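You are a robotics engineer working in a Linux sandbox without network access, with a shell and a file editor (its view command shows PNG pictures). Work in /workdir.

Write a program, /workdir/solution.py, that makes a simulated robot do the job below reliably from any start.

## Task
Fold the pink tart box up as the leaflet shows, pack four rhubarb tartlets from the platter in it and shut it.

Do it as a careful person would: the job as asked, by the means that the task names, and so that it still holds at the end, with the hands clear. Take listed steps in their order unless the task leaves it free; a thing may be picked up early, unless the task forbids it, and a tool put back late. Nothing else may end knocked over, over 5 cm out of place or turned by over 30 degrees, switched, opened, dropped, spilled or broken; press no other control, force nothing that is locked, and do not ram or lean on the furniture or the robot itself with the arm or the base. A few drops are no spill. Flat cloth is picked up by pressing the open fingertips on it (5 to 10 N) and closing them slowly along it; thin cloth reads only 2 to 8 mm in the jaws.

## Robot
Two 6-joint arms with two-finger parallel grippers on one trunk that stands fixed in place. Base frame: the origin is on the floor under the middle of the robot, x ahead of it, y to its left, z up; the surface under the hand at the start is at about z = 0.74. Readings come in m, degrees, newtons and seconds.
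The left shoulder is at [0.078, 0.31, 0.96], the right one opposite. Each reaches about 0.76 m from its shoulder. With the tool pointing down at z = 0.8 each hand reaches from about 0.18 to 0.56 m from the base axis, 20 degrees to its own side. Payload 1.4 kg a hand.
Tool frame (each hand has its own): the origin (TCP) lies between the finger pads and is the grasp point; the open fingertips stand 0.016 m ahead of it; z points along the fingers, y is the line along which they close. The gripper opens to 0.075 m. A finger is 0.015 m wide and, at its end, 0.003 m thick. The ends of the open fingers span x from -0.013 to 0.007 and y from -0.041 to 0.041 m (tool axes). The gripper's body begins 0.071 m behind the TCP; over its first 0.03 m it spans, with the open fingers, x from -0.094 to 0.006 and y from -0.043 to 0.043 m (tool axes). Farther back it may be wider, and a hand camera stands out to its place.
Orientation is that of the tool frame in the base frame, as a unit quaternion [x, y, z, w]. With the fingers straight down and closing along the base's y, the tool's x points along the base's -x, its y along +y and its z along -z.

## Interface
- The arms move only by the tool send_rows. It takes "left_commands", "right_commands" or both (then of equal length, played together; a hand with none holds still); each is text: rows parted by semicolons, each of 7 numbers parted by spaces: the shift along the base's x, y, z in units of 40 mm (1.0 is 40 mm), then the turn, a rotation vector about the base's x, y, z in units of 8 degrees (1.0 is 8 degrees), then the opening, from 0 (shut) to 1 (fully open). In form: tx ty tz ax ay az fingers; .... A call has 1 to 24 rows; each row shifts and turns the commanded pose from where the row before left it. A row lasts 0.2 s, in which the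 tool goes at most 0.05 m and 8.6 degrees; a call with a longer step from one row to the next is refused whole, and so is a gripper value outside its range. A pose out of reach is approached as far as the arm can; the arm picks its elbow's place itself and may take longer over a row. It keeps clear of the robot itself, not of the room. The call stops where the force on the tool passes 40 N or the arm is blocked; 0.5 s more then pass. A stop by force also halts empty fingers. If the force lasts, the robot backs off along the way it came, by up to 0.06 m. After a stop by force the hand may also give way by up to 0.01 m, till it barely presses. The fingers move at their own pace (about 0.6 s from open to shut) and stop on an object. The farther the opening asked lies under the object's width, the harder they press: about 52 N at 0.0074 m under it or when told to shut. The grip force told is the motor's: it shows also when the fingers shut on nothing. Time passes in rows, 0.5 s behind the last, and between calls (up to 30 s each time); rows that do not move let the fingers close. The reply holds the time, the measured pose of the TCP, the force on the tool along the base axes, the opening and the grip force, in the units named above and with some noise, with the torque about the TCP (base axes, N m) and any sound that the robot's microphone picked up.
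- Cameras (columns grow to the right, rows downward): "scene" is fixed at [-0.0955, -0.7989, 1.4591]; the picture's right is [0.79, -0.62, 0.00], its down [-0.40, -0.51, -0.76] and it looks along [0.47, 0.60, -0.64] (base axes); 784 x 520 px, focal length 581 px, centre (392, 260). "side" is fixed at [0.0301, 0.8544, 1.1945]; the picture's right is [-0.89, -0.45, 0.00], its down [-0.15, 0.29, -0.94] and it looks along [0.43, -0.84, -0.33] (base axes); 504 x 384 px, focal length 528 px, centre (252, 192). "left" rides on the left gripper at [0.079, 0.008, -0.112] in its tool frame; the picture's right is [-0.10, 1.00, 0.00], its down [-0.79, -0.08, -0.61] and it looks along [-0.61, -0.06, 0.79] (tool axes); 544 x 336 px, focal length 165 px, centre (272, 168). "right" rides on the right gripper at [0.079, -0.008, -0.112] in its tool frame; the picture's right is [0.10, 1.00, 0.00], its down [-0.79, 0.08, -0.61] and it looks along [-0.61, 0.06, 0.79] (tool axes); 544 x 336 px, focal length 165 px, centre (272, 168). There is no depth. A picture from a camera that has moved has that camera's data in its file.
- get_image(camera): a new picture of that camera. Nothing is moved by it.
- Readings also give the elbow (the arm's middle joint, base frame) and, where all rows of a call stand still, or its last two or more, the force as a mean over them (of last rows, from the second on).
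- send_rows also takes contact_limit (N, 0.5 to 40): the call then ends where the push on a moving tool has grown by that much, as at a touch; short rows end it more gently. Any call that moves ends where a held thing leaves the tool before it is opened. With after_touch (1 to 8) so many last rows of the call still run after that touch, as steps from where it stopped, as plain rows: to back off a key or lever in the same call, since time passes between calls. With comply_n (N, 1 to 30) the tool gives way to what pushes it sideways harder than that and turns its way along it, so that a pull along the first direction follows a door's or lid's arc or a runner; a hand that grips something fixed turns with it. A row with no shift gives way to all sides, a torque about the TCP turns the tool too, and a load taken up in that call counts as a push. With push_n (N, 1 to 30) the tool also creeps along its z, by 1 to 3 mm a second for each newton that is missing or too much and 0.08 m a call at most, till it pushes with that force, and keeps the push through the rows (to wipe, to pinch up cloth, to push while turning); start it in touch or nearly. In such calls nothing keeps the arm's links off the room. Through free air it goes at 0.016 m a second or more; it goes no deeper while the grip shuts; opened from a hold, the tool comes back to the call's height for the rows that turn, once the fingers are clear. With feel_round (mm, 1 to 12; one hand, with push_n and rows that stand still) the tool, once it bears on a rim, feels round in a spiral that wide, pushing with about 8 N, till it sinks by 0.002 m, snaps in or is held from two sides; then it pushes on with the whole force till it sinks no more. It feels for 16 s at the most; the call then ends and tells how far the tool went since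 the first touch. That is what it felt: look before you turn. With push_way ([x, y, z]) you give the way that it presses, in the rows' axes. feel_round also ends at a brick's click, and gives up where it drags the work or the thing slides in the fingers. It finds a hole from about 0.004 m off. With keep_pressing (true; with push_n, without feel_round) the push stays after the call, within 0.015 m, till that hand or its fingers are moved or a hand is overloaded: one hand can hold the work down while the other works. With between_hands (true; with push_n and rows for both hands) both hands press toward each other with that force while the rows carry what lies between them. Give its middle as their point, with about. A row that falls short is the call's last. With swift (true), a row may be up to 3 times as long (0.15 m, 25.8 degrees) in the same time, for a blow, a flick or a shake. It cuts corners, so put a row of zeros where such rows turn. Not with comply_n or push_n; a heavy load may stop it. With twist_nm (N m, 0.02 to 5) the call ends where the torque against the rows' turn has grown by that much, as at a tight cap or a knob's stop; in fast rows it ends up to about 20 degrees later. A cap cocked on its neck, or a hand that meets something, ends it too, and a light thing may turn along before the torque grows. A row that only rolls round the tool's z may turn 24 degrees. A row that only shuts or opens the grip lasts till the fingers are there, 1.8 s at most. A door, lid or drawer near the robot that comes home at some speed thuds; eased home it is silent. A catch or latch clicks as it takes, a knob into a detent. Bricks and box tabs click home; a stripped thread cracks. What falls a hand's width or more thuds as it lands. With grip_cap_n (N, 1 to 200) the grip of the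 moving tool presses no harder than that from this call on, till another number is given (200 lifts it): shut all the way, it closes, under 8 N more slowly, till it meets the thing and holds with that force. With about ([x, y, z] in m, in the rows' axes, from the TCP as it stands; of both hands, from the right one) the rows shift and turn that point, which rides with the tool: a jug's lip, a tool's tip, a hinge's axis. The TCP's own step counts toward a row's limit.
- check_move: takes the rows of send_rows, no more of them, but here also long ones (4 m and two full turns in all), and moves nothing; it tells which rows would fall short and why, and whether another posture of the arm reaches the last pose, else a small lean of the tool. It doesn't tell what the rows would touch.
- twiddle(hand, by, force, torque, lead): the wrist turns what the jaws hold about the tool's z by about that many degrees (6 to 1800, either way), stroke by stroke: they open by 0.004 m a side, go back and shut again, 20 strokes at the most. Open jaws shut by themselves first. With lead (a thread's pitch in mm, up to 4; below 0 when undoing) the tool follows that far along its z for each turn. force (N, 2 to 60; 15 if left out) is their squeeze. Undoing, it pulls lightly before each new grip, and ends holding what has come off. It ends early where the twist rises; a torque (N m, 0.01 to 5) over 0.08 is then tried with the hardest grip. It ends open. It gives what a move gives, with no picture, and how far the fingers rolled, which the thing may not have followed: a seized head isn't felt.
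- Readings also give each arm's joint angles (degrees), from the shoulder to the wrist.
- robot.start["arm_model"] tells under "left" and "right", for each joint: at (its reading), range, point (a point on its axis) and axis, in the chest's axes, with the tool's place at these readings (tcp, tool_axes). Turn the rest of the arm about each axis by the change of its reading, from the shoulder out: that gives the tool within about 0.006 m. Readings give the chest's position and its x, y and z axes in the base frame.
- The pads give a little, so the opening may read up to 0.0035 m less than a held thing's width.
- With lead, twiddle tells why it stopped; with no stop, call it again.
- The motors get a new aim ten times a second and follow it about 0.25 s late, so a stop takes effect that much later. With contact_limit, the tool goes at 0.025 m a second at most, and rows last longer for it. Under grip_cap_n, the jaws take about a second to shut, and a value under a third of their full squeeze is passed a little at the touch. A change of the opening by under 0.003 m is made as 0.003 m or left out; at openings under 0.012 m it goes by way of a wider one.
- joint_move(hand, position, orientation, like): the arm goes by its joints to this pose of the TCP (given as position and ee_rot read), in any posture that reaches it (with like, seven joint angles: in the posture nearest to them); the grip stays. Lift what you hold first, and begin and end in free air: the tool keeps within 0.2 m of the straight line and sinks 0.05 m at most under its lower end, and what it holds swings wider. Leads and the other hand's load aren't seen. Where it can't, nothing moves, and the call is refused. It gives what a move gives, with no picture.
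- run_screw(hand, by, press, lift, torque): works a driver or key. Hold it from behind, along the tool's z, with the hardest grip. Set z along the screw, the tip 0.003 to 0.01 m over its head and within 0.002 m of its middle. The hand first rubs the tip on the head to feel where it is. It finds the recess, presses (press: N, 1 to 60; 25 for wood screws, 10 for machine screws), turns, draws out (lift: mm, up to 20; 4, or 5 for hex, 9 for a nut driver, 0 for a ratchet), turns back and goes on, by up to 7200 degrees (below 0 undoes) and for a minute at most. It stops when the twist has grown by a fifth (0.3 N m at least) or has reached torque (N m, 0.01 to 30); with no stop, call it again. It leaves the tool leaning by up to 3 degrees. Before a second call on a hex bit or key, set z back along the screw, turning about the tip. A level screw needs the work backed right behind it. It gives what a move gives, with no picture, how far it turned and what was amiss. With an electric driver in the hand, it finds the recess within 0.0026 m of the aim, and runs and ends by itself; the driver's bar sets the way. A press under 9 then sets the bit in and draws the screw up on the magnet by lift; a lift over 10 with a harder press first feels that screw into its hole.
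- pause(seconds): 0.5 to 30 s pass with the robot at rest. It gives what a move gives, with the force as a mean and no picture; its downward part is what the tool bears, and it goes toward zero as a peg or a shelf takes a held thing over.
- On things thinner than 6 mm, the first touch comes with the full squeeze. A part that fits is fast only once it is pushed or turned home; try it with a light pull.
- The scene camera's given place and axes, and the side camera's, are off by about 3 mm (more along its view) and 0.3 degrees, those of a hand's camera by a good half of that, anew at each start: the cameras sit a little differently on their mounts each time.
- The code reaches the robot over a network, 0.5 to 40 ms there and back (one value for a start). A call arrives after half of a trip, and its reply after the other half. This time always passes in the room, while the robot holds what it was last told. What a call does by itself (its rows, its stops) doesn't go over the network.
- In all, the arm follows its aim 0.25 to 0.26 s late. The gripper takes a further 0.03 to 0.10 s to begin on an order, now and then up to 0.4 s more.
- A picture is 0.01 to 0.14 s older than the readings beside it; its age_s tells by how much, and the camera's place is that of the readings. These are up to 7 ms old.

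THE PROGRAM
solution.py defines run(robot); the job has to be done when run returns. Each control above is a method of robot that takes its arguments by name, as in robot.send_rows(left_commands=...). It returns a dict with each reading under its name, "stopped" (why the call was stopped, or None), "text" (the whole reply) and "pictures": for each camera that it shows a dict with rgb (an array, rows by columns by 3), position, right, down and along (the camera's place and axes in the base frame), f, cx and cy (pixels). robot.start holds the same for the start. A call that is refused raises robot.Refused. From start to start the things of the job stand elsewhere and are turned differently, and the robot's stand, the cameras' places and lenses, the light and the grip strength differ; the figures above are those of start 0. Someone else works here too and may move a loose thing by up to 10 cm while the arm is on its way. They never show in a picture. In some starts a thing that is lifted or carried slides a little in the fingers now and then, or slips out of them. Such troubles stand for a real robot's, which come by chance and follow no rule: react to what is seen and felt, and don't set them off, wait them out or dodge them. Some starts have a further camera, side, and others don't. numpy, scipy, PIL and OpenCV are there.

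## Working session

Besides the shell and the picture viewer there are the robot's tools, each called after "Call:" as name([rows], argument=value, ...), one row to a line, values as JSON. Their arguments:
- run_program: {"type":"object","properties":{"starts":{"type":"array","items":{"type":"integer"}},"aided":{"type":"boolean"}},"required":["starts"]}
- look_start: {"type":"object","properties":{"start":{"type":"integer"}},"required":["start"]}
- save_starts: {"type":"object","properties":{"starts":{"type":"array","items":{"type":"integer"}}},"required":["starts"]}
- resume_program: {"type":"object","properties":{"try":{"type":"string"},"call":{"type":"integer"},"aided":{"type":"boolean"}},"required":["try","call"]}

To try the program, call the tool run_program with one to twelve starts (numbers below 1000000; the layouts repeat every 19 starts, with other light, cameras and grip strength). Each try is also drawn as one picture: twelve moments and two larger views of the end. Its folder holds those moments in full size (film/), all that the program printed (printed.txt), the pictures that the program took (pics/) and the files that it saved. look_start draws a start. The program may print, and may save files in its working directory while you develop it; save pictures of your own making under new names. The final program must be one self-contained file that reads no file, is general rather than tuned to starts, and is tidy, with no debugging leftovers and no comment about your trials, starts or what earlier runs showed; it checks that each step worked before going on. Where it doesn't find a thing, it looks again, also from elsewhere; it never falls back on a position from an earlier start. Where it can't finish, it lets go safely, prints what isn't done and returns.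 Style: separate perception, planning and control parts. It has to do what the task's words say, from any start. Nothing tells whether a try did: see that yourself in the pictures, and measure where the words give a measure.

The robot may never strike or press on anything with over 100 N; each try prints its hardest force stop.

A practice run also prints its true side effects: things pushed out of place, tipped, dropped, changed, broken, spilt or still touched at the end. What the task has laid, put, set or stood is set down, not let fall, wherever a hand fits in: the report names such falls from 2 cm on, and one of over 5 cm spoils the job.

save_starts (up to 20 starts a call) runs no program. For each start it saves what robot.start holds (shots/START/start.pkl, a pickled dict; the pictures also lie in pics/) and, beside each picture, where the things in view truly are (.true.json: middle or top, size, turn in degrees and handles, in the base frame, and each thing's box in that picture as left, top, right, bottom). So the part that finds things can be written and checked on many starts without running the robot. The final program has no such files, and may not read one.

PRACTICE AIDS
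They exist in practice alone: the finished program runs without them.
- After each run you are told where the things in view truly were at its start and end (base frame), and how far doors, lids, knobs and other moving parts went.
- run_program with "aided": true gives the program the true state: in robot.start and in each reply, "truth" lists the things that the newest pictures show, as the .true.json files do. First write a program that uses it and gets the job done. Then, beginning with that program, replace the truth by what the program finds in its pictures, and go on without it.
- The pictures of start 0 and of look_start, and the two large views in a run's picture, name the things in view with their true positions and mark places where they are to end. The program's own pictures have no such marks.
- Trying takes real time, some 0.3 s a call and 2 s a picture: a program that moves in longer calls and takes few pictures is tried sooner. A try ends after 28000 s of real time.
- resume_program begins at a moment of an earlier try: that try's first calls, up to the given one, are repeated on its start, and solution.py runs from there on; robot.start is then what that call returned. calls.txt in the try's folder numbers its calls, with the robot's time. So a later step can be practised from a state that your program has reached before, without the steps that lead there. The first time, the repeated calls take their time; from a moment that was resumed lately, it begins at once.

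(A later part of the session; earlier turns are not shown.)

```bash
cd /workdir; cat src/e_plan.py src/e_plan2.py
```

```text
# =====================================================================================
# Planning
# =====================================================================================

DOWN = np.diag([-1.0, 1.0, -1.0])
PLATE_CENTRE, PLATE_HALF = np.array([0, 0, 0.87]), np.array([0.15, 0.43, 0.03])
FINGER_BALLS = np.count_nonzero(FINGER_SIDE)


class Stuck(Exception):
    """A step cannot be done as things stand."""


def joint_path(arm, start, end, speed=1.0):
    """A smooth line in joint space, one posture a row."""
    frames = arm.forward(np.linspace(start, end, 6))
    steps = np.array([difference(a, b) for a, b in zip(frames, frames[1:])])
    rows = 5 * max(length(steps[:, :3]).max() / 0.04, length(steps[:, 3:]).max() / 0.13) / speed
    pace = np.cumsum([0.5] + [1.0] * int(rows) + [0.5, 0.2])
    return [start + (end - start) * t for t in pace / pace[-1]]


def line(start, end, step=0.01, degrees=6.0):
    """Tool poses on a straight line, without the first."""
    change = difference(start, end)
    count = 1 + int(max(length(change[:3]) / step, np.degrees(length(change[3:])) / degrees))
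    return [moved(start, change * (i + 1) / count) for i in range(count)]


def tool_at(rotation, point, on_tool=(-0.0035, 0, TIP)):
    """The tool pose that puts a point of the tool on a point in space."""
    return pose(rotation, np.asarray(point) - rotation @ np.asarray(on_tool, float))


def backed(tool, distance):
    return shifted(tool, -distance * tool[:3, 2])


def upright_tool(closing):
    """Rotation of a tool that points down and closes along a level direction."""
    return np.array([np.cross(closing, -Z), closing, -Z]).T


def fingertip(rotation, width=0.0, toward=Z):
    """In the tool frame, the lower corner of the end of the finger on one side."""
    return np.array([-0.0035 - 0.0055 * np.clip(10 * rotation[2, 0], -1, 1),
                     np.sign(rotation[:, 1] @ toward) * width / 2, TIP])


def placed(x, y, yaw):
    return pose(turn(Z * yaw), [x, y, TABLE + CARD / 2])


class Stroke:
    """One way to do a step: the poses (box frame) that a hand has to reach."""

    def __init__(self, side, tools, cost=0.0, width=FULL_OPEN, **details):
        self.side, self.tools, self.cost, self.width = side, np.array(tools), cost, width
        self.__dict__.update(details)


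def gap(balls, others):
    """Least distance between two sets of balls; the first may be a stack of sets."""
    (centres, radii), (other_centres, other_radii) = balls, others
    squares = ((centres ** 2).sum(-1)[..., None] + (other_centres ** 2).sum(-1)
               - 2 * centres @ other_centres.T)
    return (np.sqrt(np.abs(squares)) - radii[:, None] - other_radii).min((-1, -2))


class Planner:
    """Chooses strokes, places for the box and free paths. Room below 0 is too little."""

    def __init__(self, tracker, table):
        self.tracker, self.table = tracker, table
        self.random = np.random.default_rng(0)

    def room(self, balls):
        """Spare distance of an arm from the robot's body, the table and what stands on it."""
        centres, radii = balls[0][..., 3:, :], balls[1][3:]
        plate = length(np.maximum(np.abs(centres - PLATE_CENTRE) - PLATE_HALF, 0)) - 0.024
        mast = length(centres[..., :2]) - 0.06
        spare = np.minimum(np.minimum(plate, mast), self.table.distance(centres) - 0.01) - radii
        low = (centres[..., 2] - radii)[..., :-FINGER_BALLS] - TABLE - CARD
        return np.minimum(spare.min(-1), low.min(-1))

    def rate(self, stroke, boxes, beside=None):
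        """How comfortable (up to 1) a stroke is with the box at each of some poses."""
        arm = self.tracker.arm(stroke.side)
        q, margin = arm.solve(boxes[:, None] @ stroke.tools)
        score = np.minimum((margin.min(1) - 2) / 8, 1)
        score[np.abs(np.diff(q, axis=1)).max((1, 2), initial=0) > 2] = -9
        fit = score > 0
        if fit.any():
            balls = arm.balls(q[fit], stroke.width)
            room = self.room(balls)
            if beside is not None:
                room = np.minimum(room, gap(balls, beside) - 0.008)
            score[fit] = np.minimum(score[fit], room.min(1) / 0.015)
        return score

    def ranked(self, strokes, beside=None, box=None):
        """The possible strokes, best first."""
        boxes = (self.tracker.box if box is None else box)[None]
        for stroke in strokes:
            stroke.comfort = self.rate(stroke, boxes, beside)[0]
        return sorted((s for s in strokes if s.comfort > 0), key=lambda s: s.cost - s.comfort)

    def choose(self, strokes, beside=None):
        for stroke in self.ranked(strokes, beside):
            return stroke
        raise Stuck("no hand reaches")

    def sweep(self, stroke):
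        """All balls of an arm along a stroke."""
        arm = self.tracker.arm(stroke.side)
        centres, radii = arm.balls(arm.solve(self.tracker.box @ stroke.tools)[0], stroke.width)
        return centres.reshape(-1, 3), np.tile(radii, len(centres))

    def best_place(self, families):
        """Where (x, y, yaw) the box should lie for one stroke of each family; None: as it is."""
        now = self.tracker["place"]
        steps = np.array([(0, 0, 0)] + list(itertools.product(
            np.arange(-0.14, 0.081, 0.02), np.arange(-0.21, 0.121, 0.03),
            np.radians(np.arange(-40, 41, 8)))))
        frames = panel_frames(self.tracker.angles)
        rim = np.vstack([apply(frames[name], RIMS[name][0][::5]) for name in NAMES])
        ways = np.array([[placed(*(now + t * step)) for t in (0.25, 0.5, 0.75, 1)] for step in steps])
        clear = self.table.distance(apply(ways, rim)).min(-1)
        borne = self.table.support(apply(ways[:, -1], BORNE)).min(-1)
        free = (clear.min(1) >= min(clear[0, 0], 0.015) - 0.003) & (clear[:, -1] > 0.015)
        free[0] = True
        steps, boxes = steps[free], ways[free, -1]
        score = np.minimum(borne[free], 0) * 15 - length(steps * (1, 1, 0.2))
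        score[0] += 0.3
        for strokes in families:
            rates = np.array([self.rate(stroke, boxes) for stroke in strokes])
            costs = np.array([stroke.cost for stroke in strokes])
            score += (rates - costs[:, None] - 3 * (rates <= 0)).max(0)
        return None if score.argmax() == 0 else now + steps[score.argmax()]

    def route(self, side, start, end, width, beside):
        """Postures to go by, on a way that keeps clear of everything."""
        arm, to_box, angles = self.tracker.arm(side), inverse(self.tracker.box), self.tracker.angles

        def room(q):
            centres, radii = balls = arm.balls(q, width)
            card = (box_distance(apply(to_box, centres), angles) - radii).min(-1)
            low = (centres[..., 2] - radii).min(-1) - TABLE
            return np.min([self.room(balls) + 0.015, gap(balls, beside), card, low], 0)

        need = min(0.025, room(start) - 0.003, room(end) - 0.003)
        if room(np.linspace(start, end, 30)).min() >= need:
            return [end]
        for spread in (0.15, 0.3, 0.5, 0.8):
            offsets = spread * (self.random.normal(size=(40, 1, 6)) * 0.6 + (0, -0.6, -0.3, 0.5, 0, 0))
            vias = np.linspace(start, end, 7)[[1, 5]] + offsets
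            vias = np.clip(vias, arm.low + 0.1, arm.high - 0.1)
            legs = [(start, vias[:, 0]), (vias[:, 0], vias[:, 1]), (vias[:, 1], end)]
            q = np.concatenate([np.linspace(a, b, n) for (a, b), n in zip(legs, (8, 20, 8))])
            rooms = room(q)
            good = (rooms.min(0) >= need) & (np.abs(arm.solve(arm.forward(q))[0] - q).max((0, 2)) < 0.05)
            if good.any():
                score = 20 * np.minimum(rooms, 0.04).mean(0) - 0.3 * length(offsets[:, 0])
                return [*vias[np.where(good, score, -np.inf).argmax()], end]
        raise Stuck("no free way for the arm")


BORNE = np.array([(x, y, 0) for x in (-0.08, 0.08) for y in (0.08, -0.26)] + [(0, -FLAP_Y, 0)])


def hinge_grips(name):
    """Tool rotations and hinge points from which a panel that lies on the table is worked."""
    panel = PANELS[name]
    for side, flip, lean, along in itertools.product(
            SIDES, (1, -1), (0, 12, -12, 24, -24), (0, 0.03, -0.03)):
        rotation = turn_deg(panel.outward, lean) @ upright_tool(flip * panel.outward)
        cost = 0.3 * (lean / 24) ** 2 + 3 * abs(along)
        yield side, rotation, panel.pivot + along * panel.axis, cost


def pinch_pose(name, rotation, hinge, tilt, width=FULL_OPEN, inset=None):
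    """The inner finger stands just inside the hinge, the outer one beyond the panel's rim."""
    panel = PANELS[name]
    inset = FULL_OPEN - panel.depth - 0.009 if inset is None else inset
    return tool_at(turn_deg(panel.axis, tilt) @ rotation, hinge - inset * panel.outward + 0.001 * Z,
                   fingertip(rotation, width, -panel.outward))


def pinch_strokes(name, tilt):
    strokes = []
    for side, rotation, hinge, cost in hinge_grips(name):
        down = pinch_pose(name, rotation, hinge, -1.7)
        tools = [shifted(down, 0.07 * Z), down, pinch_pose(name, rotation, hinge, tilt, 0.05, 0.003)]
        strokes.append(Stroke(side, tools, cost, rotation=rotation, hinge=hinge))
    return strokes


def overfold_strokes(name, degrees):
    """Grip a panel upright by its faces and turn it on to an angle."""
    panel, strokes = PANELS[name], []
    for side, rotation, hinge, cost in hinge_grips(name):
        grip = tool_at(rotation, hinge + (panel.depth - 0.024) * Z)
        down = pinch_pose(name, rotation, hinge, 0, inset=0.009)
        tools = [shifted(down, 0.07 * Z), down] + [
            about(hinge, panel.axis, a - 90) @ grip for a in (80, 120, degrees)]
        strokes.append(Stroke(side, tools, cost, 0.02, rotation=rotation, hinge=hinge))
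    return strokes


def press_strokes(spots, sides=SIDES, leans=(0, 15, 30, 45), yaws=range(0, 360, 30)):
    """Both open fingertips press on card that lies on the table."""
    strokes = []
    for side, spot, yaw, lean in itertools.product(sides, spots, yaws, leans):
        rotation = upright_tool(heading(yaw)) @ turn_deg(Y, -lean)
        down = tool_at(rotation, (*spot, 0.001), fingertip(rotation))
        strokes.append(Stroke(side, [shifted(down, 0.075 * Z), down], 0.004 * lean))
    return strokes
```

```bash
cd /workdir; cat src/f_control.py src/g_job.py; cat exp/dev.py exp/e12.py mk.sh
```

```text
# =====================================================================================
# Control
# =====================================================================================

ROW_TIME = 0.2
STIFFNESS = np.array([80, 80, 80, 10, 10, 10.0])
WRIST_DELAY = np.array([0, 0, 0, 0.1, 0.1, 0.1])


class Hand:
    """One arm: its readings, its aim, and how far friction keeps each joint from its aim."""

    def __init__(self, side, tracker, reply):
        self.side, self.tracker, self.model = side, tracker, tracker.arms[side]
        self.motors, self.direction = None, np.zeros(6)
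        self.read(reply)
        self.aim = self.motors.copy()
        self.lead = np.zeros(6)
        self.friction = np.radians([[0.27, 1.45, 0.95, 1.0, 0.95, 0.8]] * 2)
        self.opening = self.width
        self.goal = self.q
        self.holding = False

    def read(self, reply):
        side = self.side
        motors = np.radians(reply[f"{side}_joint angles"])[Arm.JOINTS]
        tool, jac = self.model.jacobian(motors)
        rest = np.array(reply[f"{side}_position"]) - tool[:3, 3]
        motors += jac[:3].T @ np.linalg.solve(jac[:3] @ jac[:3].T + 0.04 * np.eye(3), rest)
        if self.motors is not None:
            change = motors - self.motors
            change[np.abs(change) < np.radians(0.12)] = 0
            self.direction = np.clip(self.direction + change / np.radians(0.2), -1, 1)
            self.tracker.arm_moved(side, change)
        self.motors = motors
        self.width = reply[f"{side}_gripper_width"]
        self.force = np.array(reply[f"{side}_ft_force"])

    @property
    def arm(self):
        return self.tracker.arm(self.side)

    @property
    def q(self):
        return self.motors + self.tracker.joint_error(self.side, self.motors, self.direction)

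    @property
    def pose(self):
        return self.arm.forward(self.q)

    @property
    def target(self):
        return self.arm.forward(self.goal)

    def aims(self, path, pushes=None):
        """Motor aims that make the arm follow true joint angles and push with given forces."""
        result, before = [], self.goal
        for k, q in enumerate(path):
            change, before = q - before, q
            moving = np.abs(change) > np.radians(0.04)
            self.lead = np.where(moving, np.sign(change), self.lead)
            lead, load = self.lead, 0
            if pushes is not None and np.any(pushes[k]):
                tool, jac = self.arm.jacobian(q)
                load = jac.T @ np.r_[pushes[k], np.cross(TIP * tool[:3, 2], pushes[k])] / STIFFNESS
            drag = np.where(lead > 0, self.friction[0], self.friction[1]) * lead
            ahead = (path[k + 1] - q) / ROW_TIME * WRIST_DELAY if k + 1 < len(path) else 0
            result.append(q - self.tracker.joint_error(self.side, q, lead) + drag + load + ahead)
        self.goal = path[-1]
        return result

    def learn_friction(self):
        """After a free move, the distance of each joint from its aim is its friction."""
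        lag = (self.aim - self.motors) * self.lead
        for j in np.flatnonzero(self.lead * self.direction > 0.5):
            row = 0 if self.lead[j] > 0 else 1
            self.friction[row, j] += 0.4 * (np.clip(lag[j], -0.003, 0.045) - self.friction[row, j])

    def rows(self, aims, openings):
        rows = []
        for aim, opening in zip(aims, openings):
            step = difference(self.model.forward(self.aim), self.model.forward(aim))
            values = [*step[:3] / 0.04, *np.degrees(step[3:]) / 8, min(1, opening / FULL_OPEN)]
            rows.append(" ".join(f"{v:.5f}" for v in values))
            self.aim, self.opening = aim, opening
        return ";".join(rows)


class Rig:
    """Both arms and the cameras."""

    def __init__(self, robot):
        self.robot = robot
        start = robot.start
        chest = pose(np.array(start["chest axes"]).T, np.round(start["chest position"], 3))
        self.tracker = Tracker({s: Arm(start["arm_model"][s], chest) for s in SIDES})
        self.hands = {side: Hand(side, self.tracker, start) for side in SIDES}
        self.reply = start

    def picture(self, name, data=None):
        data = data or self.robot.get_image(camera=name)["pictures"][name]
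        picture = Picture(data)
        picture.name = name
        picture.joints = {s: (h.motors.copy(), h.direction.copy()) for s, h in self.hands.items()}
        picture.widths = {s: h.width for s, h in self.hands.items()}
        return picture

    def send(self, hand, aims, opening=None, **options):
        """Send motor aims, one a row; long steps are split."""
        openings = np.broadcast_to(hand.opening if opening is None else opening, len(aims))
        steps, before = [], hand.aim
        for aim, width in zip(aims, openings):
            aim = np.clip(aim, hand.model.low + 0.005, hand.model.high - 0.005)
            step = difference(hand.model.forward(before), hand.model.forward(aim))
            count = 1 + int(max(np.linalg.norm(step[:3]) / 0.048, np.linalg.norm(step[3:]) / 0.145))
            steps += [(before + (aim - before) * (i + 1) / count, width) for i in range(count)]
            before = aim
        for first in range(0, len(steps), 24):
            rows = hand.rows(*zip(*steps[first:first + 24]))
            self.reply = self.robot.send_rows(**{f"{hand.side}_commands": rows}, **options)
            for each in self.hands.values():
                each.read(self.reply)
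            if self.reply["stopped"] or "out of reach" in self.reply["text"]:
                hand.aim, hand.goal = hand.motors.copy(), hand.q
                return False
        return True

    def follow(self, hand, path, opening=None, pushes=None, rest=0, **options):
        aims = hand.aims(path, pushes)
        openings = list(np.broadcast_to(hand.opening if opening is None else opening, len(aims)))
        return self.send(hand, aims + aims[-1:] * rest, openings + openings[-1:] * rest, **options)

    def settle(self, hand, goal, tolerance=0.0018, tries=4):
        """Work the fingertips in free air up to a pose; the sticky big joints move least."""
        for _ in range(tries):
            hand.learn_friction()
            tool, jac = hand.arm.jacobian(hand.q)
            error = apply(goal, TIP * Z) - apply(tool, TIP * Z)
            if np.linalg.norm(error) < tolerance:
                break
            hand.goal = hand.q
            if np.linalg.norm(error) > 0.007:
                target = hand.arm.solve(goal)[0]
            else:
                ease = np.array([0.3, 0, 0.6, 1, 1, 0])
                step = ease * (jac[:3].T @ np.linalg.solve(
                    jac[:3] * ease @ jac[:3].T + 3e-4 * np.eye(3), error))
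                target = hand.q + step * (np.abs(step) > np.radians(0.08))
            self.nudge(hand, target - hand.q)
        hand.goal = hand.q

    def nudge(self, hand, change):
        lead = np.where(change != 0, np.sign(change), hand.lead)
        fresh = hand.motors + change + np.where(lead > 0, *hand.friction) * lead
        self.send(hand, [np.where(change != 0, fresh, hand.aim)] * 2)
        hand.lead = lead

    def glide(self, hand, tools, opening=None, push=None, step=0.01, degrees=6.0, **options):
        """Straight lines through poses, with one opening and push for all or one for each."""
        tools = np.reshape(tools, (-1, 4, 4))
        openings = np.broadcast_to(hand.opening if opening is None else opening, len(tools))
        pushes = np.broadcast_to(0.0 if push is None else push, (len(tools), 3))
        legs = [line(a, b, step, degrees) for a, b in zip([hand.target, *tools], tools)]
        counts = [len(leg) for leg in legs]
        path, margin = hand.arm.solve(np.concatenate(legs))
        if margin.min() < -12:
            raise Stuck(f"the {hand.side} hand does not reach")
        path = np.clip(path, hand.arm.low, hand.arm.high)
        return self.follow(hand, path, np.repeat(openings, counts), np.repeat(pushes, counts, 0),
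                           **options)

    def grip(self, hand, opening, rows=2, **options):
        return self.send(hand, [hand.aim] * rows, opening, **options)

    def other(self, hand):
        return self.hands[SIDES[1 - SIDES.index(hand.side)]]


class Job:
    """The steps of the job, each checked by sight or touch."""

    def __init__(self, rig, table):
        self.rig, self.tracker, self.table = rig, rig.tracker, table
        self.planner = Planner(self.tracker, table)

    def travel(self, hand, tool, opening=None):
        other = self.rig.other(hand)
        end, margin = hand.arm.solve(tool)
        if margin < -2:
            raise Stuck(f"the {hand.side} hand does not reach")
        width = max(hand.width, opening or 0)
        stops = self.planner.route(hand.side, hand.goal, end, width,
                                   other.arm.balls(other.q, other.width))
        path = [q for a, b in zip([hand.goal, *stops], stops) for q in joint_path(hand.arm, a, b)]
        if not self.rig.follow(hand, path, opening):
            raise Stuck(f"the {hand.side} arm was stopped")

    def park(self, hand):
        outward = np.sign(hand.model.points[0, 1]) * 25
        spot = hand.model.points[0] + 0.24 * heading(outward) + 0.06 * Z
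        if length(hand.pose[:3, 3] - spot) > 0.03:
            self.travel(hand, pose(turn_deg(Z, outward) @ DOWN, spot))

    def begin(self, stroke, opening=FULL_OPEN):
        """Bring a hand to the first pose of its stroke, with the other arm out of the way."""
        hand = self.rig.hands[stroke.side]
        other = self.rig.other(hand)
        balls = other.arm.balls(other.q, other.width)
        if not other.holding and gap(balls, self.planner.sweep(stroke)) < 0.08:
            self.park(other)
        self.travel(hand, self.tracker.box @ stroke.tools[0], opening)
        return hand

    def press(self, hand, tool, force, exact=True):
        """Set the fingertips down at a pose in the box frame and lean on them."""
        rig = self.rig
        rig.glide(hand, shifted(self.tracker.box @ tool, 0.009 * Z), step=0.015)
        if exact:
            self.look(hand.side)
            rig.settle(hand, shifted(self.tracker.box @ tool, 0.007 * Z))
        tool = self.tracker.box @ tool
        rig.glide(hand, [tool] * 3, push=np.outer([0, 0.5, 1], -force * Z), step=0.003)

    def arrange(self, *families):
        """Slide the box to where the hands can do the coming strokes."""
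        place = self.planner.best_place(families)
        if place is None:
            return
        goal = placed(*place)
        strokes = press_strokes([(0, -0.02), (-0.025, -0.02)])
        for stroke in strokes:
            stroke.tools = np.vstack([stroke.tools, inverse(self.tracker.box) @ goal @ stroke.tools])
        stroke = self.planner.choose(strokes)
        hand = self.begin(stroke)
        self.look(hand.side)
        self.press(hand, stroke.tools[1], 6, exact=False)
        grip = inverse(self.tracker.box) @ hand.pose
        aim = goal @ stroke.tools[1]
        for _ in range(3):
            self.rig.glide(hand, aim, push=-6 * Z, step=0.012, degrees=3)
            error = difference(hand.pose, goal @ grip) * (1, 1, 0, 0, 0, 1)
            self.note('slid', hand, error)
            if length(error * (1, 1, 1, 1, 1, 0.15)) < 0.006:
                break
            aim = moved(aim, error)
        self.carried(hand, grip)
        self.let_off(hand)
        self.look(hand.side)

    def carried(self, hand, grip):
        """The box has gone along with a hand that had the pose `grip` in the box frame."""
        box = hand.pose @ inverse(grip)
        self.tracker.expect_box([*box[:2, 3], np.arctan2(box[1, 0], box[0, 0])], 0.01)

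    def let_off(self, hand):
        """Ease a push before lifting, so that the hand does not spring."""
        here = hand.pose
        self.rig.glide(hand, here, push=-3 * Z, rest=1)
        self.rig.glide(hand, [shifted(here, 0.006 * Z), shifted(here, 0.075 * Z)], step=0.02)
        hand.holding = False

    def pinch_up(self, name, tilt=36):
        """Lift a panel off the table: squeeze it from rim to hinge and tilt the hand."""
        rig, depth = self.rig, PANELS[name].depth
        stroke = self.planner.choose(pinch_strokes(name, tilt))
        hand = self.begin(stroke)
        self.look(hand.side)
        self.press(hand, stroke.tools[1], 20)
        box = self.tracker.box
        tilts = np.linspace(-1.7, tilt, 13)
        widths = depth + 0.002 - 0.0032 * np.searchsorted((7, 20), tilts)
        tools = [box @ pinch_pose(name, stroke.rotation, stroke.hinge, t, depth + 0.004, 0.004)
                 for t in tilts]
        rig.glide(hand, tools[0], widths[0], -20 * Z, rest=1, grip_cap_n=200)
        self.note('pinched', hand)
        for k in range(1,13,2):
          rig.glide(hand, tools[k:k+2], widths[k:k+2], -20 * Z, degrees=3.5)
          self.note('tilted', hand)
        rig.glide(hand, box @ pinch_pose(name, stroke.rotation, stroke.hinge, tilt, inset=0.004),
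                  FULL_OPEN, -8 * Z, rest=1)
        rig.glide(hand, [shifted(hand.target, 0.03 * Z), box @ stroke.tools[0]], step=0.015, degrees=8)
        self.tracker.expect_crease(name, 18, 8)
        self.look(hand.side)

    def overfold(self, name, degrees):
        """Shut the jaws on a raised panel, which stands it up, and bend it past upright."""
        rig, panel = self.rig, PANELS[name]
        stroke = self.planner.choose(overfold_strokes(name, degrees))
        hand = self.begin(stroke)
        self.press(hand, stroke.tools[1], 3)
        box = self.tracker.box
        widths = np.linspace(panel.depth, 0, 7)
        rises = np.linspace(0, 0.012, 7)
        tools = [box @ shifted(pinch_pose(name, stroke.rotation, stroke.hinge, 0, w, 0.002), rise * Z)
                 for w, rise in zip(widths, rises)]
        rig.glide(hand, tools, widths, step=0.003, rest=2, grip_cap_n=200)
        self.note('gripped', hand)
        tip = apply(inverse(box) @ hand.pose, (-0.0035, 0, TIP))
        grip = tool_at(stroke.rotation, stroke.hinge + tip[2] * Z)
        def turned(angles):
            return box @ about(stroke.hinge, panel.axis, np.array(angles) - 90.0) @ grip
        rig.glide(hand, turned(np.linspace(90, degrees, 10)), push=-3 * Z, degrees=7, rest=1)
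        self.note('over', hand)
        rig.glide(hand, turned(np.linspace(degrees, 82, 9)), degrees=8)
        rig.grip(hand, 0.03)
        rig.glide(hand, shifted(hand.target, 0.06 * Z), step=0.02)
        self.tracker.expect_crease(name, 80, 8)
        self.look(hand.side)


import pickle, time, os
np.set_printoptions(precision=4,suppress=True,linewidth=200)
TN={'right side':'near','left side':'far','front wall':'front','wall top':'top','inner wall':'inner','back wall':'back','lid':'lid','lid flap':'flap',
    'right front ear':'near front ear','right back ear':'near back ear','left front ear':'far front ear','left back ear':'far back ear','right lid wing':'near wing','left lid wing':'far wing'}
SH={'near':'N','far':'F','front':'fr','top':'top','inner':'in','back':'bk','lid':'lid','flap':'flap','near front ear':'NF','near back ear':'NB','far front ear':'FF','far back ear':'FB','near wing':'NW','far wing':'FW'}
def truth_of(r):
    ang={}; box=None
    for t in r.get('truth') or []:
        if t['name'][14:] in TN and 'now' in t: ang[TN[t['name'][14:]]]=t['now']
        if t['name']=='pink tart box': box=[*t['centre'],(t['yaw']%360)-180,t['tilt']]
    return box,ang
def short(ang): return ' '.join(f'{SH[k]}={ang[k]:.0f}' for k in SH if k in ang and abs(ang[k])>0.6)
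class Spy:
    def __init__(s,robot,n=0): s._r=robot; s.start=robot.start; s.Refused=robot.Refused; s.n=n; s.last=robot.start; s.t=0
    def __getattr__(s,k):
        f=getattr(s._r,k)
        def g(**kw):
            s.n+=1; r=f(**kw); s.last=r; s.t=r.get('time_s',s.t)
            for kk,v in r.items():
                if not kk.startswith(('left_','right_','chest','left joints','right joints')) and kk not in('text','time_s','truth','pictures','taken') and v: print('   !',s.n,kk,v)
            return r
        return g
def checkpoint(rig,name,extra=None):
    r=rig.robot; rig.robot=None; rep=rig.reply; rig.reply=None
    pickle.dump((r.n,flat((rig,extra),{})),open(name+'.ck','wb')); rig.robot=r; rig.reply=rep
    print('CHECKPOINT',name,'call',r.n,'t',r.t)
def flat(o,seen):
    if isinstance(o,dict): return {k:flat(v,seen) for k,v in o.items()}
    if type(o) in (list,tuple): return type(o)(flat(v,seen) for v in o)
    if hasattr(o,'__dict__') and type(o).__name__ in globals():
        if id(o) in seen: return {'__ref':id(o)}
        seen[id(o)]=1
        return {'__cls':type(o).__name__,'__id':id(o),'d':flat(o.__dict__,seen)}
    return o
def unflat(o,seen):
    if isinstance(o,dict):
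        if '__ref' in o: return seen[o['__ref']]
        if '__cls' in o:
            x=object.__new__(globals()[o['__cls']]); seen[o['__id']]=x; x.__dict__.update(unflat(o['d'],seen)); return x
        return {k:unflat(v,seen) for k,v in o.items()}
    if type(o) in (list,tuple): return type(o)(unflat(v,seen) for v in o)
    return o
def restore(robot,path):
    n,f=pickle.load(open(path,'rb')); rig,extra=unflat(f,{})
    if robot: rig.robot=Spy(robot,n); rig.reply=robot.start
    return rig,extra
def snap(rig,name):
    p=rig.picture(name); d=rig.robot.last['pictures'][name]
    pickle.dump((name,d,p.joints,p.widths,truth_of(rig.robot.last),flat(rig.tracker,{})),open(f'p{rig.robot.n:04d}_{name}.pk','wb'))
    return p
def tipof(rig,h): return apply(inverse(rig.tracker.box)@h.pose,[0,0,TIP])*1e3
def tell(rig,tag,h=None):
    b,a=truth_of(rig.robot.last)
    print(rig.robot.n,tag,*(() if h is None else ('tip',tipof(rig,h).round(1),'F',h.force,'w',round(h.width*1e3,1))),b,short(a))
def tlook(rig,names,shift=0.003,reaches=(16,10,6,4,3,2)):
    ps=[]; tr=rig.tracker
    for n in names:
        ps.append(snap(rig,n))
        for k,v in truth_of(rig.robot.last)[1].items(): tr.expect_crease(k,v,0.5)
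    tr.expect_box(shift=shift); f=tr.update(ps,reaches)
    print(rig.robot.n,'look',names,round(f,2),tr['place'][:2],np.degrees(tr['place'][2]).round(1),truth_of(rig.robot.last)[0],short(tr.angles))

class FakeTable:
    def distance(s,p):
        leaf=0.6+0.3*(p[...,2]-TABLE)-p[...,0]
        plat=np.hypot(np.maximum(length(p[...,:2]-(0.332,0.267))-0.12,0),np.maximum(p[...,2]-0.775,0))
        return np.minimum(leaf,plat)
    def support(s,p): return np.minimum(p[...,0]-0.2,p[...,1]+0.62)
def start16(robot):
    rig=Rig(Spy(robot)); tr=rig.tracker
    tr.state,tr.covariance=pickle.load(open('/workdir/cal16.pkl','rb'))
    for h in rig.hands.values(): h.goal=h.q
    return Job(rig,FakeTable())
def _note(job,tag,h,*more):
    rig=job.rig; T=inverse(rig.tracker.box)@h.pose; b,a=truth_of(rig.robot.last)
    print(rig.robot.n,tag,(apply(T,(-.0035,0,TIP))*1e3).round(0),'t',round(np.degrees(np.arcsin(T[2,1])),1),'w',round(h.width*1e3,1),h.force.round(0),'g',rig.reply[h.side+'_grasp_force'],b and (b[0],b[1],b[3],b[4]),short(a),*more)
Job.note=_note
def _look(job,*names):
    rig=job.rig; ps=[]; tr=rig.tracker
    for n in names:
        ps.append(snap(rig,n))
        for k,v in truth_of(rig.robot.last)[1].items(): tr.expect_crease(k,v,0.5)
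    b=truth_of(rig.robot.last)[0]; old=tr['place'].copy()
    tr.expect_box([b[0]-.003,b[1],np.radians(b[3]-.5)] if b else None,0.003); f=tr.update(ps)
    print(rig.robot.n,'look',round(f,2),((tr['place']-old)*(1e3,1e3,57.3)).round(0),end='; ')
Job.look=_look
def ck(job,name):
    job.planner.random=None; checkpoint(job.rig,name,job); job.planner.random=np.random.default_rng(0); print(short(job.tracker.angles))
def back(robot,path):
    rig,job=restore(robot,'/workdir/runs/'+path+'.ck'); job.planner.random=np.random.default_rng(0); return job
def run(robot):
    job=start16(robot)
    t=time.time()
    job.arrange(*[f(n,a) for n in ('near','far') for f,a in ((pinch_strokes,36),(overfold_strokes,145))]); ck(job,'slid')
    for n in ('near','far'):
        job.pinch_up(n); job.overfold(n,145); ck(job,n)
#!/bin/sh
cd /workdir; cat src/*.py exp/dev.py exp/$1.py > solution.py; python3 -m py_compile solution.py
```

```bash
cd /workdir; cat lib.py vp.py fake.py; cat exp/e7.py exp/e9.py; ls runs/020_start16 runs/020_start16/film; ls start0/pics shots/0
```

```text
import glob,pickle,sys,json
from PIL import Image
for _f in sorted(glob.glob('/workdir/src/*.py')): exec(compile(open(_f).read(),_f,'exec'))
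np.set_printoptions(precision=4,suppress=True,linewidth=190)
def sheet(ims,cols,path='/workdir/v/a.png'):
    h=max(i.shape[0] for i in ims); w=max(i.shape[1] for i in ims)
    W=np.zeros((h*((len(ims)+cols-1)//cols),w*cols,3),np.uint8)
    for k,i in enumerate(ims):
        if i.ndim==2: i=np.dstack([i]*3)
        W[k//cols*h:k//cols*h+i.shape[0],k%cols*w:k%cols*w+i.shape[1]]=np.clip(i,0,255)
    Image.fromarray(W).save(path)
def fitcam(p,cam,angles={},reaches=(24,16,10,6,4,3,2,2)):
    c0=cam.copy()
    for reach in reaches:
        e=Edges(p,cam,angles)
        if len(e.pixels)<5: return cam,None,None,None
        r,ok=e.match(reach); J=e.slopes()[0]
        d=np.zeros(6)
        for it in range(4):
            w=ok/(1+((r-J@d)/(reach/(2 if it==0 else 5)))**2)
            Hh=(J.T*w)@J+np.diag([1/.02**2]*3+[1/.1**2]*3)*reach
            d=np.linalg.solve(Hh,(J.T*w)@r)
        cam=inverse(pose(turn(d[3:]),d[:3]))@cam
    return cam,e,(r-J@d,ok),Hh
def draw(p,cam,angles={},sc=2,col=(0,255,0)):
    im=cv2.resize(p.rgb,None,fx=sc,fy=sc,interpolation=cv2.INTER_CUBIC)
    e=Edges(p,cam,angles)
    for px,o in zip(e.pixels,e.outline): cv2.circle(im,tuple(np.round((px+.5)*sc-.5).astype(int)),1,col if o else (0,0,255),-1)
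    return im
def boxpose(x,y,a): return pose(turn(Z*a),[x,y,TABLE+CARD/2])
exec(open('/workdir/exp/dev.py').read())
def loadpic(f):
    name,d,j,w,truth,tr=pickle.load(open(f,'rb')); p=Picture(d); p.name=name; p.joints=j; p.widths=w; p.truth=truth
    return p,unflat(tr,{})
def toolpose(tr,p,side):
    q,d=p.joints[side]; return tr.tool(side,q,d)[0]
import sys,glob,re
from PIL import Image
d=sorted(glob.glob(f'/workdir/runs/{int(sys.argv[1].split("_")[0]):03d}_start'+(sys.argv[1].split("_")[1] if '_' in sys.argv[1] else '*')))[0]
fs=sorted(glob.glob(d+'/p0*.pk'))
if len(sys.argv)>2:
    want=set()
    for a in sys.argv[2:]:
        a=a.split('-'); want|=set(range(int(a[0]),int(a[-1])+1))
    fs=[f for f in fs if int(re.search(r'p(\d+)_',f.split('/')[-1]).group(1)) in want]
import pickle,numpy as np,cv2
ims=[]
for f in fs:
    name,dd=pickle.load(open(f,'rb'))[:2]; im=dd['rgb']
    if name in('left','right'): im=im[::-1,::-1]
    im=(255*(im/255)**0.75).astype('u1')
    sc=min(600/im.shape[1],380/im.shape[0]); im=cv2.resize(im,None,fx=sc,fy=sc,interpolation=cv2.INTER_CUBIC)
    cv2.putText(im,f.split('/')[-1][1:-3],(5,18),0,.6,(255,255,0),2); ims.append(im)
cols=3 if len(ims)!=4 else 2; cols=min(cols,len(ims)); W=np.zeros((380*((len(ims)+cols-1)//cols),600*cols,3),'u1')
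for k,i in enumerate(ims): W[k//cols*380:k//cols*380+i.shape[0],k%cols*600:k%cols*600+i.shape[1]]=i
Image.fromarray(W).save('/workdir/v/a.png')
# dry run of solution.py on an ideal robot, to catch plain errors
import sys,pickle,numpy as np,os,time
os.makedirs('/tmp/fk',exist_ok=True); os.chdir('/tmp/fk')
G={}; exec(compile(open('/workdir/solution.py').read(),'/workdir/solution.py','exec'),G)
st=pickle.load(open(f'/workdir/shots/{sys.argv[1] if len(sys.argv)>1 else 16}/start.pkl','rb'))
def send(self,hand,aims,opening=None,**o):
    hand.aim=aims[-1]; hand.motors=aims[-1]-np.where(hand.lead>0,*hand.friction)*hand.lead
    if opening is not None: hand.opening=float(np.ravel(opening)[-1]); hand.width=max(hand.opening,.002)
    self.robot.n+=1; self.robot.t+=.2*len(aims)+.5
    return True
G['Rig'].send=send; G['Job'].look=lambda *a,**k:True
class Rb:
    start=st; Refused=Exception
    def get_image(s,camera): return {'pictures':st['pictures']}
    def pause(s,seconds): return st
t=time.time(); G['run'](Rb()); print('cpu',round(time.time()-t,1))
def run(robot):
    rig=start16(robot); tr=rig.tracker; L,R=rig.hands['left'],rig.hands['right']
    B=tr.box
    Rm=lambda a: turn_deg(Y,a)@turn_deg(Z,90)@DOWN   # tool x=-Y, tool y=-X
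    at=lambda a,z,x=-0.069,w=0.075,y=-0.03,s=-1: B@tool_at(Rm(a),[x,y,z],fingertip(w,s))
    jgo(rig,R,at(-1.7,0.05),0.075); F=22
    lgo(rig,R,at(-1.7,0.008),opening=0.075); rig.settle(R,at(-1.7,0.008)); tlook(rig,['right']); B=tr.box; R.goal=R.q
    lgo(rig,R,at(-1.7,0.001),.002)
    lgo(rig,R,at(-1.7,0.001),.002,push=-F*Z)
    rig.send(R,[R.aim]*3,0.0,grip_cap_n=16); tips(rig,R,'closed')
    for a in (10,20,30,40,50):
        w=R.width; x=apply(inverse(B)@R.pose,fingertip(w,-1))[0]
        lgo(rig,R,at(a,0.001,x,w),push=-F*Z,deg=2); n=tips(rig,R,f'tilt{a}')['near']
        if n<a/2: break
    rig.send(R,[R.aim]*3,0.075); tips(rig,R,'opened')
    lgo(rig,R,at(a,0.06)); tips(rig,R,'up')
    lgo(rig,R,at(0,0.06)); tlook(rig,['right']); B=tr.box
    checkpoint(rig,'creased')
def run(robot):
    rig,_=restore(robot,'/workdir/runs/011_start16/creased.ck'); tr=rig.tracker; L,R=rig.hands['left'],rig.hands['right']
    B=tr.box; F=15
    Rm=lambda a: turn_deg(Y,a)@turn_deg(Z,90)@DOWN   # tool x=-Y, tool y=-X
    at=lambda a,z,x=-0.071,w=0.075,y=-0.03,s=-1: B@tool_at(Rm(a),[x,y,z],fingertip(w,s))
    lgo(rig,R,at(-1,0.008)); rig.settle(R,at(-1,0.008)); lgo(rig,R,at(-1,0.001),.003); lgo(rig,R,at(-1,0.001),push=-F*Z)
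    rig.send(R,[R.aim]*3,0.0,grip_cap_n=20); tips(rig,R,'closed')
    for a in (15,30,40):
        w=R.width; x=apply(inverse(B)@R.pose,fingertip(w,-1))[0]
        lgo(rig,R,at(a,0.001,x,w),push=-F*Z,deg=3); tips(rig,R,f'tilt{a}')
    rig.send(R,[R.aim]*3,0.075); tips(rig,R,'opened')
    lgo(rig,R,at(a,0.012)); lgo(rig,R,at(0,0.012)); tlook(rig,['right']); B=tr.box
    lgo(rig,R,at(0,0.001,-0.078),.003); lgo(rig,R,at(0,0.001,-0.078),push=-5*Z)
    for w in (0.05,0.04,0.03,0.02,0.01,0.0):
        lgo(rig,R,at(0,0.002,-0.084,max(w,R.width-0.012)),opening=w,push=-3*Z,rest=1,grip_cap_n=200); tips(rig,R,f'w{w}')
    checkpoint(rig,'upright')
    if R.width>0.02: return
    for goal in (0,20,38):
        lgo(rig,R,at(goal,0.003,-0.084,0.003),push=-3*Z,deg=3); tips(rig,R,f'over{goal}')
        lgo(rig,R,at(goal-15,0.005,-0.078,0.003),deg=3,opening=0.06,rest=2); n=tips(rig,R,'free')['near']
        lgo(rig,R,at(0,0.004,-0.084,0.003),deg=5); tips(rig,R,'free')
        rig.send(R,[R.aim]*3,0.0)
runs/020_start16:
calls.txt
far.ck
film
film.png
near.ck
p0003_left.pk
p0005_left.pk
p0019_left.pk
p0022_left.pk
p0033_left.pk
p0036_right.pk
p0038_right.pk
p0050_right.pk
p0054_left.pk
p0064_left.pk
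pics
printed.txt
slid.ck
solution.py

runs/020_start16/film:
00_0s.png
01_11s.png
02_17s.png
03_28s.png
04_33s.png
05_44s.png
06_51s.png
07_61s.png
08_67s.png
09_80s.png
10_88s.png
11_96s.png
shots/0:
pics
start.pkl

start0/pics:
000_left.json
000_left.png
000_right.json
000_right.png
000_scene.json
000_scene.png
000_side.json
000_side.png
```

View /workdir/start0/pics/000_scene.png

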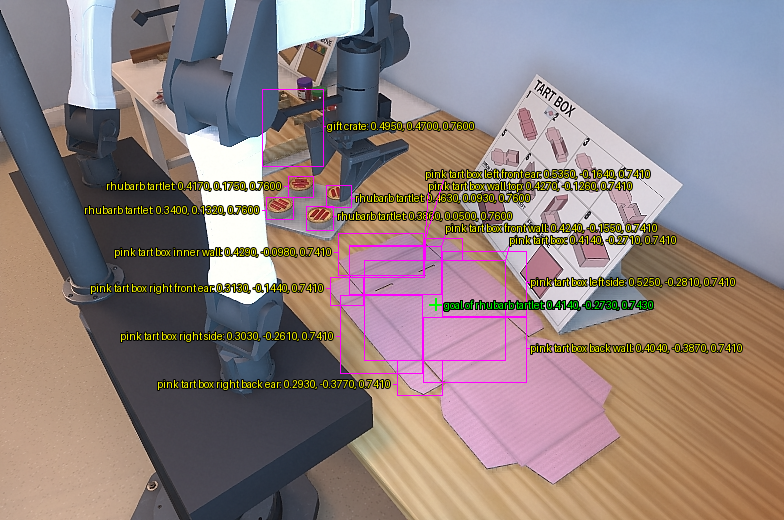

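```bash
cd /workdir; cat runs/020_start16/printed.txt | head -80; cat shots/0/pics/*scene.true.json | python3 -c "
import json,sys
d=json.load(sys.stdin)
for t in (d if isinstance(d,list) else d.get('things',d)): print(t)
"; ls v
```

```text
CHECKPOINT slid call 0 t 0

3 look 0.46 [ 0. -0. -0.]; 5 look 0.52 [-0. -1.  0.]; 10 pinched [-110.    0.   -3.] t 2.4 w 54.5 [-0. -3. 17.] g 10.2 (0.365, -0.047, 10.0, 0) N=1
11 tilted [-111.   -1.   -2.] t -2.2 w 54.2 [-4.  1. 20.] g 8.4 (0.365, -0.047, 10.0, 0) N=6
12 tilted [-111.   -1.    1.] t -8.6 w 51.0 [-4.  1. 21.] g 9.7 (0.366, -0.047, 10.0, 0) N=13
13 tilted [-109.   -1.    4.] t -14.5 w 50.8 [-4.  2. 20.] g 7.9 (0.366, -0.047, 10.0, 0) N=19
14 tilted [-108.   -1.    6.] t -21.5 w 44.9 [-3.  2. 20.] g 0.1 (0.369, -0.047, 10.0, 0) 
15 tilted [-106.   -1.    7.] t -27.7 w 44.7 [-4.  2. 21.] g 0.1 (0.369, -0.046, 10.0, 0) N=1
16 tilted [-103.   -2.    9.] t -33.6 w 44.7 [-4.  1. 20.] g 0.1 (0.369, -0.046, 10.0, 0) N=1
19 look 0.41 [ 4.  1. -0.]; 22 look 0.53 [-1. -1. -1.]; 28 gripped [-85.  -6.  16.] t 0.1 w 0.0 [ 0.  1. -1.] g 45.6 (0.396, -0.047, 7.0, 0) N=4
29 over [-72.   2.   4.] t -53.7 w 0.0 [-4.  1.  3.] g 45.0 (0.396, -0.047, 7.0, 0) N=1
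33 look 0.73 [27.  1. -3.]; CHECKPOINT near call 33 t 46.5
N=3
36 look 0.52 [ 3. -1.  0.]; 38 look 0.46 [-1. -1.  0.]; 41 pinched [105.   3.  -3.] t -2.9 w 54.2 [-0. -0. 20.] g 8.2 (0.396, -0.047, 7.0, 0) N=3
42 tilted [102.   1.  -1.] t 2.6 w 54.2 [ 3.  0. 19.] g 6.8 (0.396, -0.047, 7.0, 0) N=3 F=7
43 tilted [101.  -0.   1.] t 8.7 w 49.9 [ 3.  2. 18.] g 4.5 (0.395, -0.048, 7.0, 0) N=3 F=12
44 tilted [99. -1.  3.] t 15.1 w 48.4 [ 3.  1. 18.] g 0.0 (0.394, -0.048, 7.0, 0) N=3
45 tilted [96. -1.  5.] t 21.0 w 44.7 [ 3.  2. 17.] g 0.0 (0.395, -0.048, 7.0, 0) N=3
46 tilted [95. -2.  7.] t 26.9 w 44.7 [ 3.  1. 16.] g 0.1 (0.395, -0.048, 7.0, 0) N=3
47 tilted [93. -2.  8.] t 33.2 w 44.4 [ 3.  1. 17.] g 0.1 (0.395, -0.048, 7.0, 0) N=3
50 look 0.53 [-2. -1. -0.]; 54 look 0.53 [-0.  1. -0.]; 59 gripped [86. -2. 10.] t -0.5 w 0.0 [ 4. -2. -2.] g 45.1 (0.394, -0.048, 7.0, 0) N=3
60 over [78.  2. -1.] t 54.2 w 0.0 [ 1. -1.  4.] g 44.7 (0.392, -0.048, 7.0, 0) N=3
64 look 0.46 [-5. -2.  1.]; CHECKPOINT far call 64 t 96.2
N=3
{'name': 'pink tart box', 'centre': [0.414, -0.271, 0.741], 'size': [0.173, 0.183, 0.003], 'yaw': 175.0, 'tilt': 0, 'foot_top_z': [0.74, 0.743], 'box': [364, 260, 505, 360]}
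{'name': 'rhubarb tartlet', 'centre': [0.417, 0.175, 0.76], 'size': [0.055, 0.055, 0.024], 'yaw': -40.0, 'tilt': 0, 'foot_top_z': [0.748, 0.771], 'box': [288, 176, 313, 197]}
{'name': 'pink tart box inside', 'top': [0.414, -0.273, 0.743], 'size': [0.146, 0.146], 'yaw': 175.0}
{'name': 'rhubarb tartlet', 'centre': [0.463, 0.093, 0.76], 'size': [0.055, 0.055, 0.024], 'yaw': -114.0, 'tilt': 0, 'foot_top_z': [0.748, 0.771], 'box': [326, 185, 351, 207]}
{'name': 'rhubarb tartlet', 'centre': [0.386, 0.05, 0.76], 'size': [0.055, 0.055, 0.024], 'yaw': -151.0, 'tilt': 0, 'foot_top_z': [0.748, 0.771], 'box': [306, 206, 333, 230]}
{'name': 'rhubarb tartlet', 'centre': [0.34, 0.132, 0.76], 'size': [0.055, 0.055, 0.024], 'yaw': -77.0, 'tilt': 0, 'foot_top_z': [0.748, 0.771], 'box': [266, 197, 293, 219]}
{'name': 'gift crate', 'centre': [0.495, 0.47, 0.76], 'size': [0.266, 0.266, 0.04], 'yaw': -90.0, 'tilt': 0, 'foot_top_z': [0.74, 0.78], 'box': [262, 89, 323, 166]}
{'name': 'pink tart box right front ear', 'centre': [0.313, -0.144, 0.741], 'handles': [[0.319, -0.122, 0.741]], 'moves': 'turns', 'axis': [1.0, -0.09, 0.0], 'pivot': [0.31, -0.173, 0.741], 'now': -0.0, 'shut_open': [90.0, 0.0], 'box': [330, 277, 363, 305]}
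{'name': 'pink tart box right side', 'centre': [0.303, -0.261, 0.741], 'moves': 'turns', 'axis': [0.09, 1.0, 0.0], 'pivot': [0.328, -0.263, 0.741], 'now': 0.0, 'shut_open': [90.0, 0.0], 'box': [340, 295, 422, 373]}
{'name': 'pink tart box front wall', 'centre': [0.424, -0.155, 0.741], 'moves': 'turns', 'axis': [1.0, -0.09, 0.0], 'pivot': [0.422, -0.18, 0.741], 'now': -0.0, 'shut_open': [90.0, 0.0], 'box': [349, 246, 441, 294]}
{'name': 'pink tart box wall top', 'centre': [0.427, -0.126, 0.741], 'moves': 'turns', 'axis': [1.0, -0.09, 0.0], 'pivot': [0.426, -0.13, 0.741], 'now': -0.0, 'shut_open': [90.0, 0.0], 'box': [349, 245, 424, 277]}
{'name': 'pink tart box inner wall', 'centre': [0.429, -0.098, 0.741], 'handles': [[0.43, -0.082, 0.741]], 'moves': 'turns', 'axis': [1.0, -0.09, 0.0], 'pivot': [0.427, -0.123, 0.741], 'now': 0.0, 'shut_open': [90.0, 0.0], 'box': [338, 233, 423, 275]}
{'name': 'pink tart box right back ear', 'centre': [0.293, -0.377, 0.741], 'handles': [[0.295, -0.399, 0.741]], 'moves': 'turns', 'axis': [-1.0, 0.09, 0.0], 'pivot': [0.294, -0.349, 0.741], 'now': 0.0, 'shut_open': [90.0, 0.0], 'box': [397, 360, 442, 395]}
{'name': 'pink tart box back wall', 'centre': [0.404, -0.387, 0.741], 'moves': 'turns', 'axis': [-1.0, 0.09, 0.0], 'pivot': [0.406, -0.362, 0.741], 'now': -0.0, 'shut_open': [90.0, 0.0], 'box': [423, 317, 526, 382]}
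{'name': 'pink tart box left front ear', 'centre': [0.535, -0.164, 0.741], 'handles': [[0.527, -0.14, 0.741]], 'moves': 'turns', 'axis': [1.0, -0.09, 0.0], 'pivot': [0.533, -0.193, 0.741], 'now': -0.0, 'shut_open': [90.0, 0.0], 'box': [425, 238, 462, 260]}
{'name': 'pink tart box left side', 'centre': [0.525, -0.281, 0.741], 'moves': 'turns', 'axis': [-0.09, -1.0, 0.0], 'pivot': [0.5, -0.278, 0.741], 'now': 0.0, 'shut_open': [90.0, 0.0], 'box': [442, 251, 526, 316]}
a.png
all.png
b.png
c.png
```

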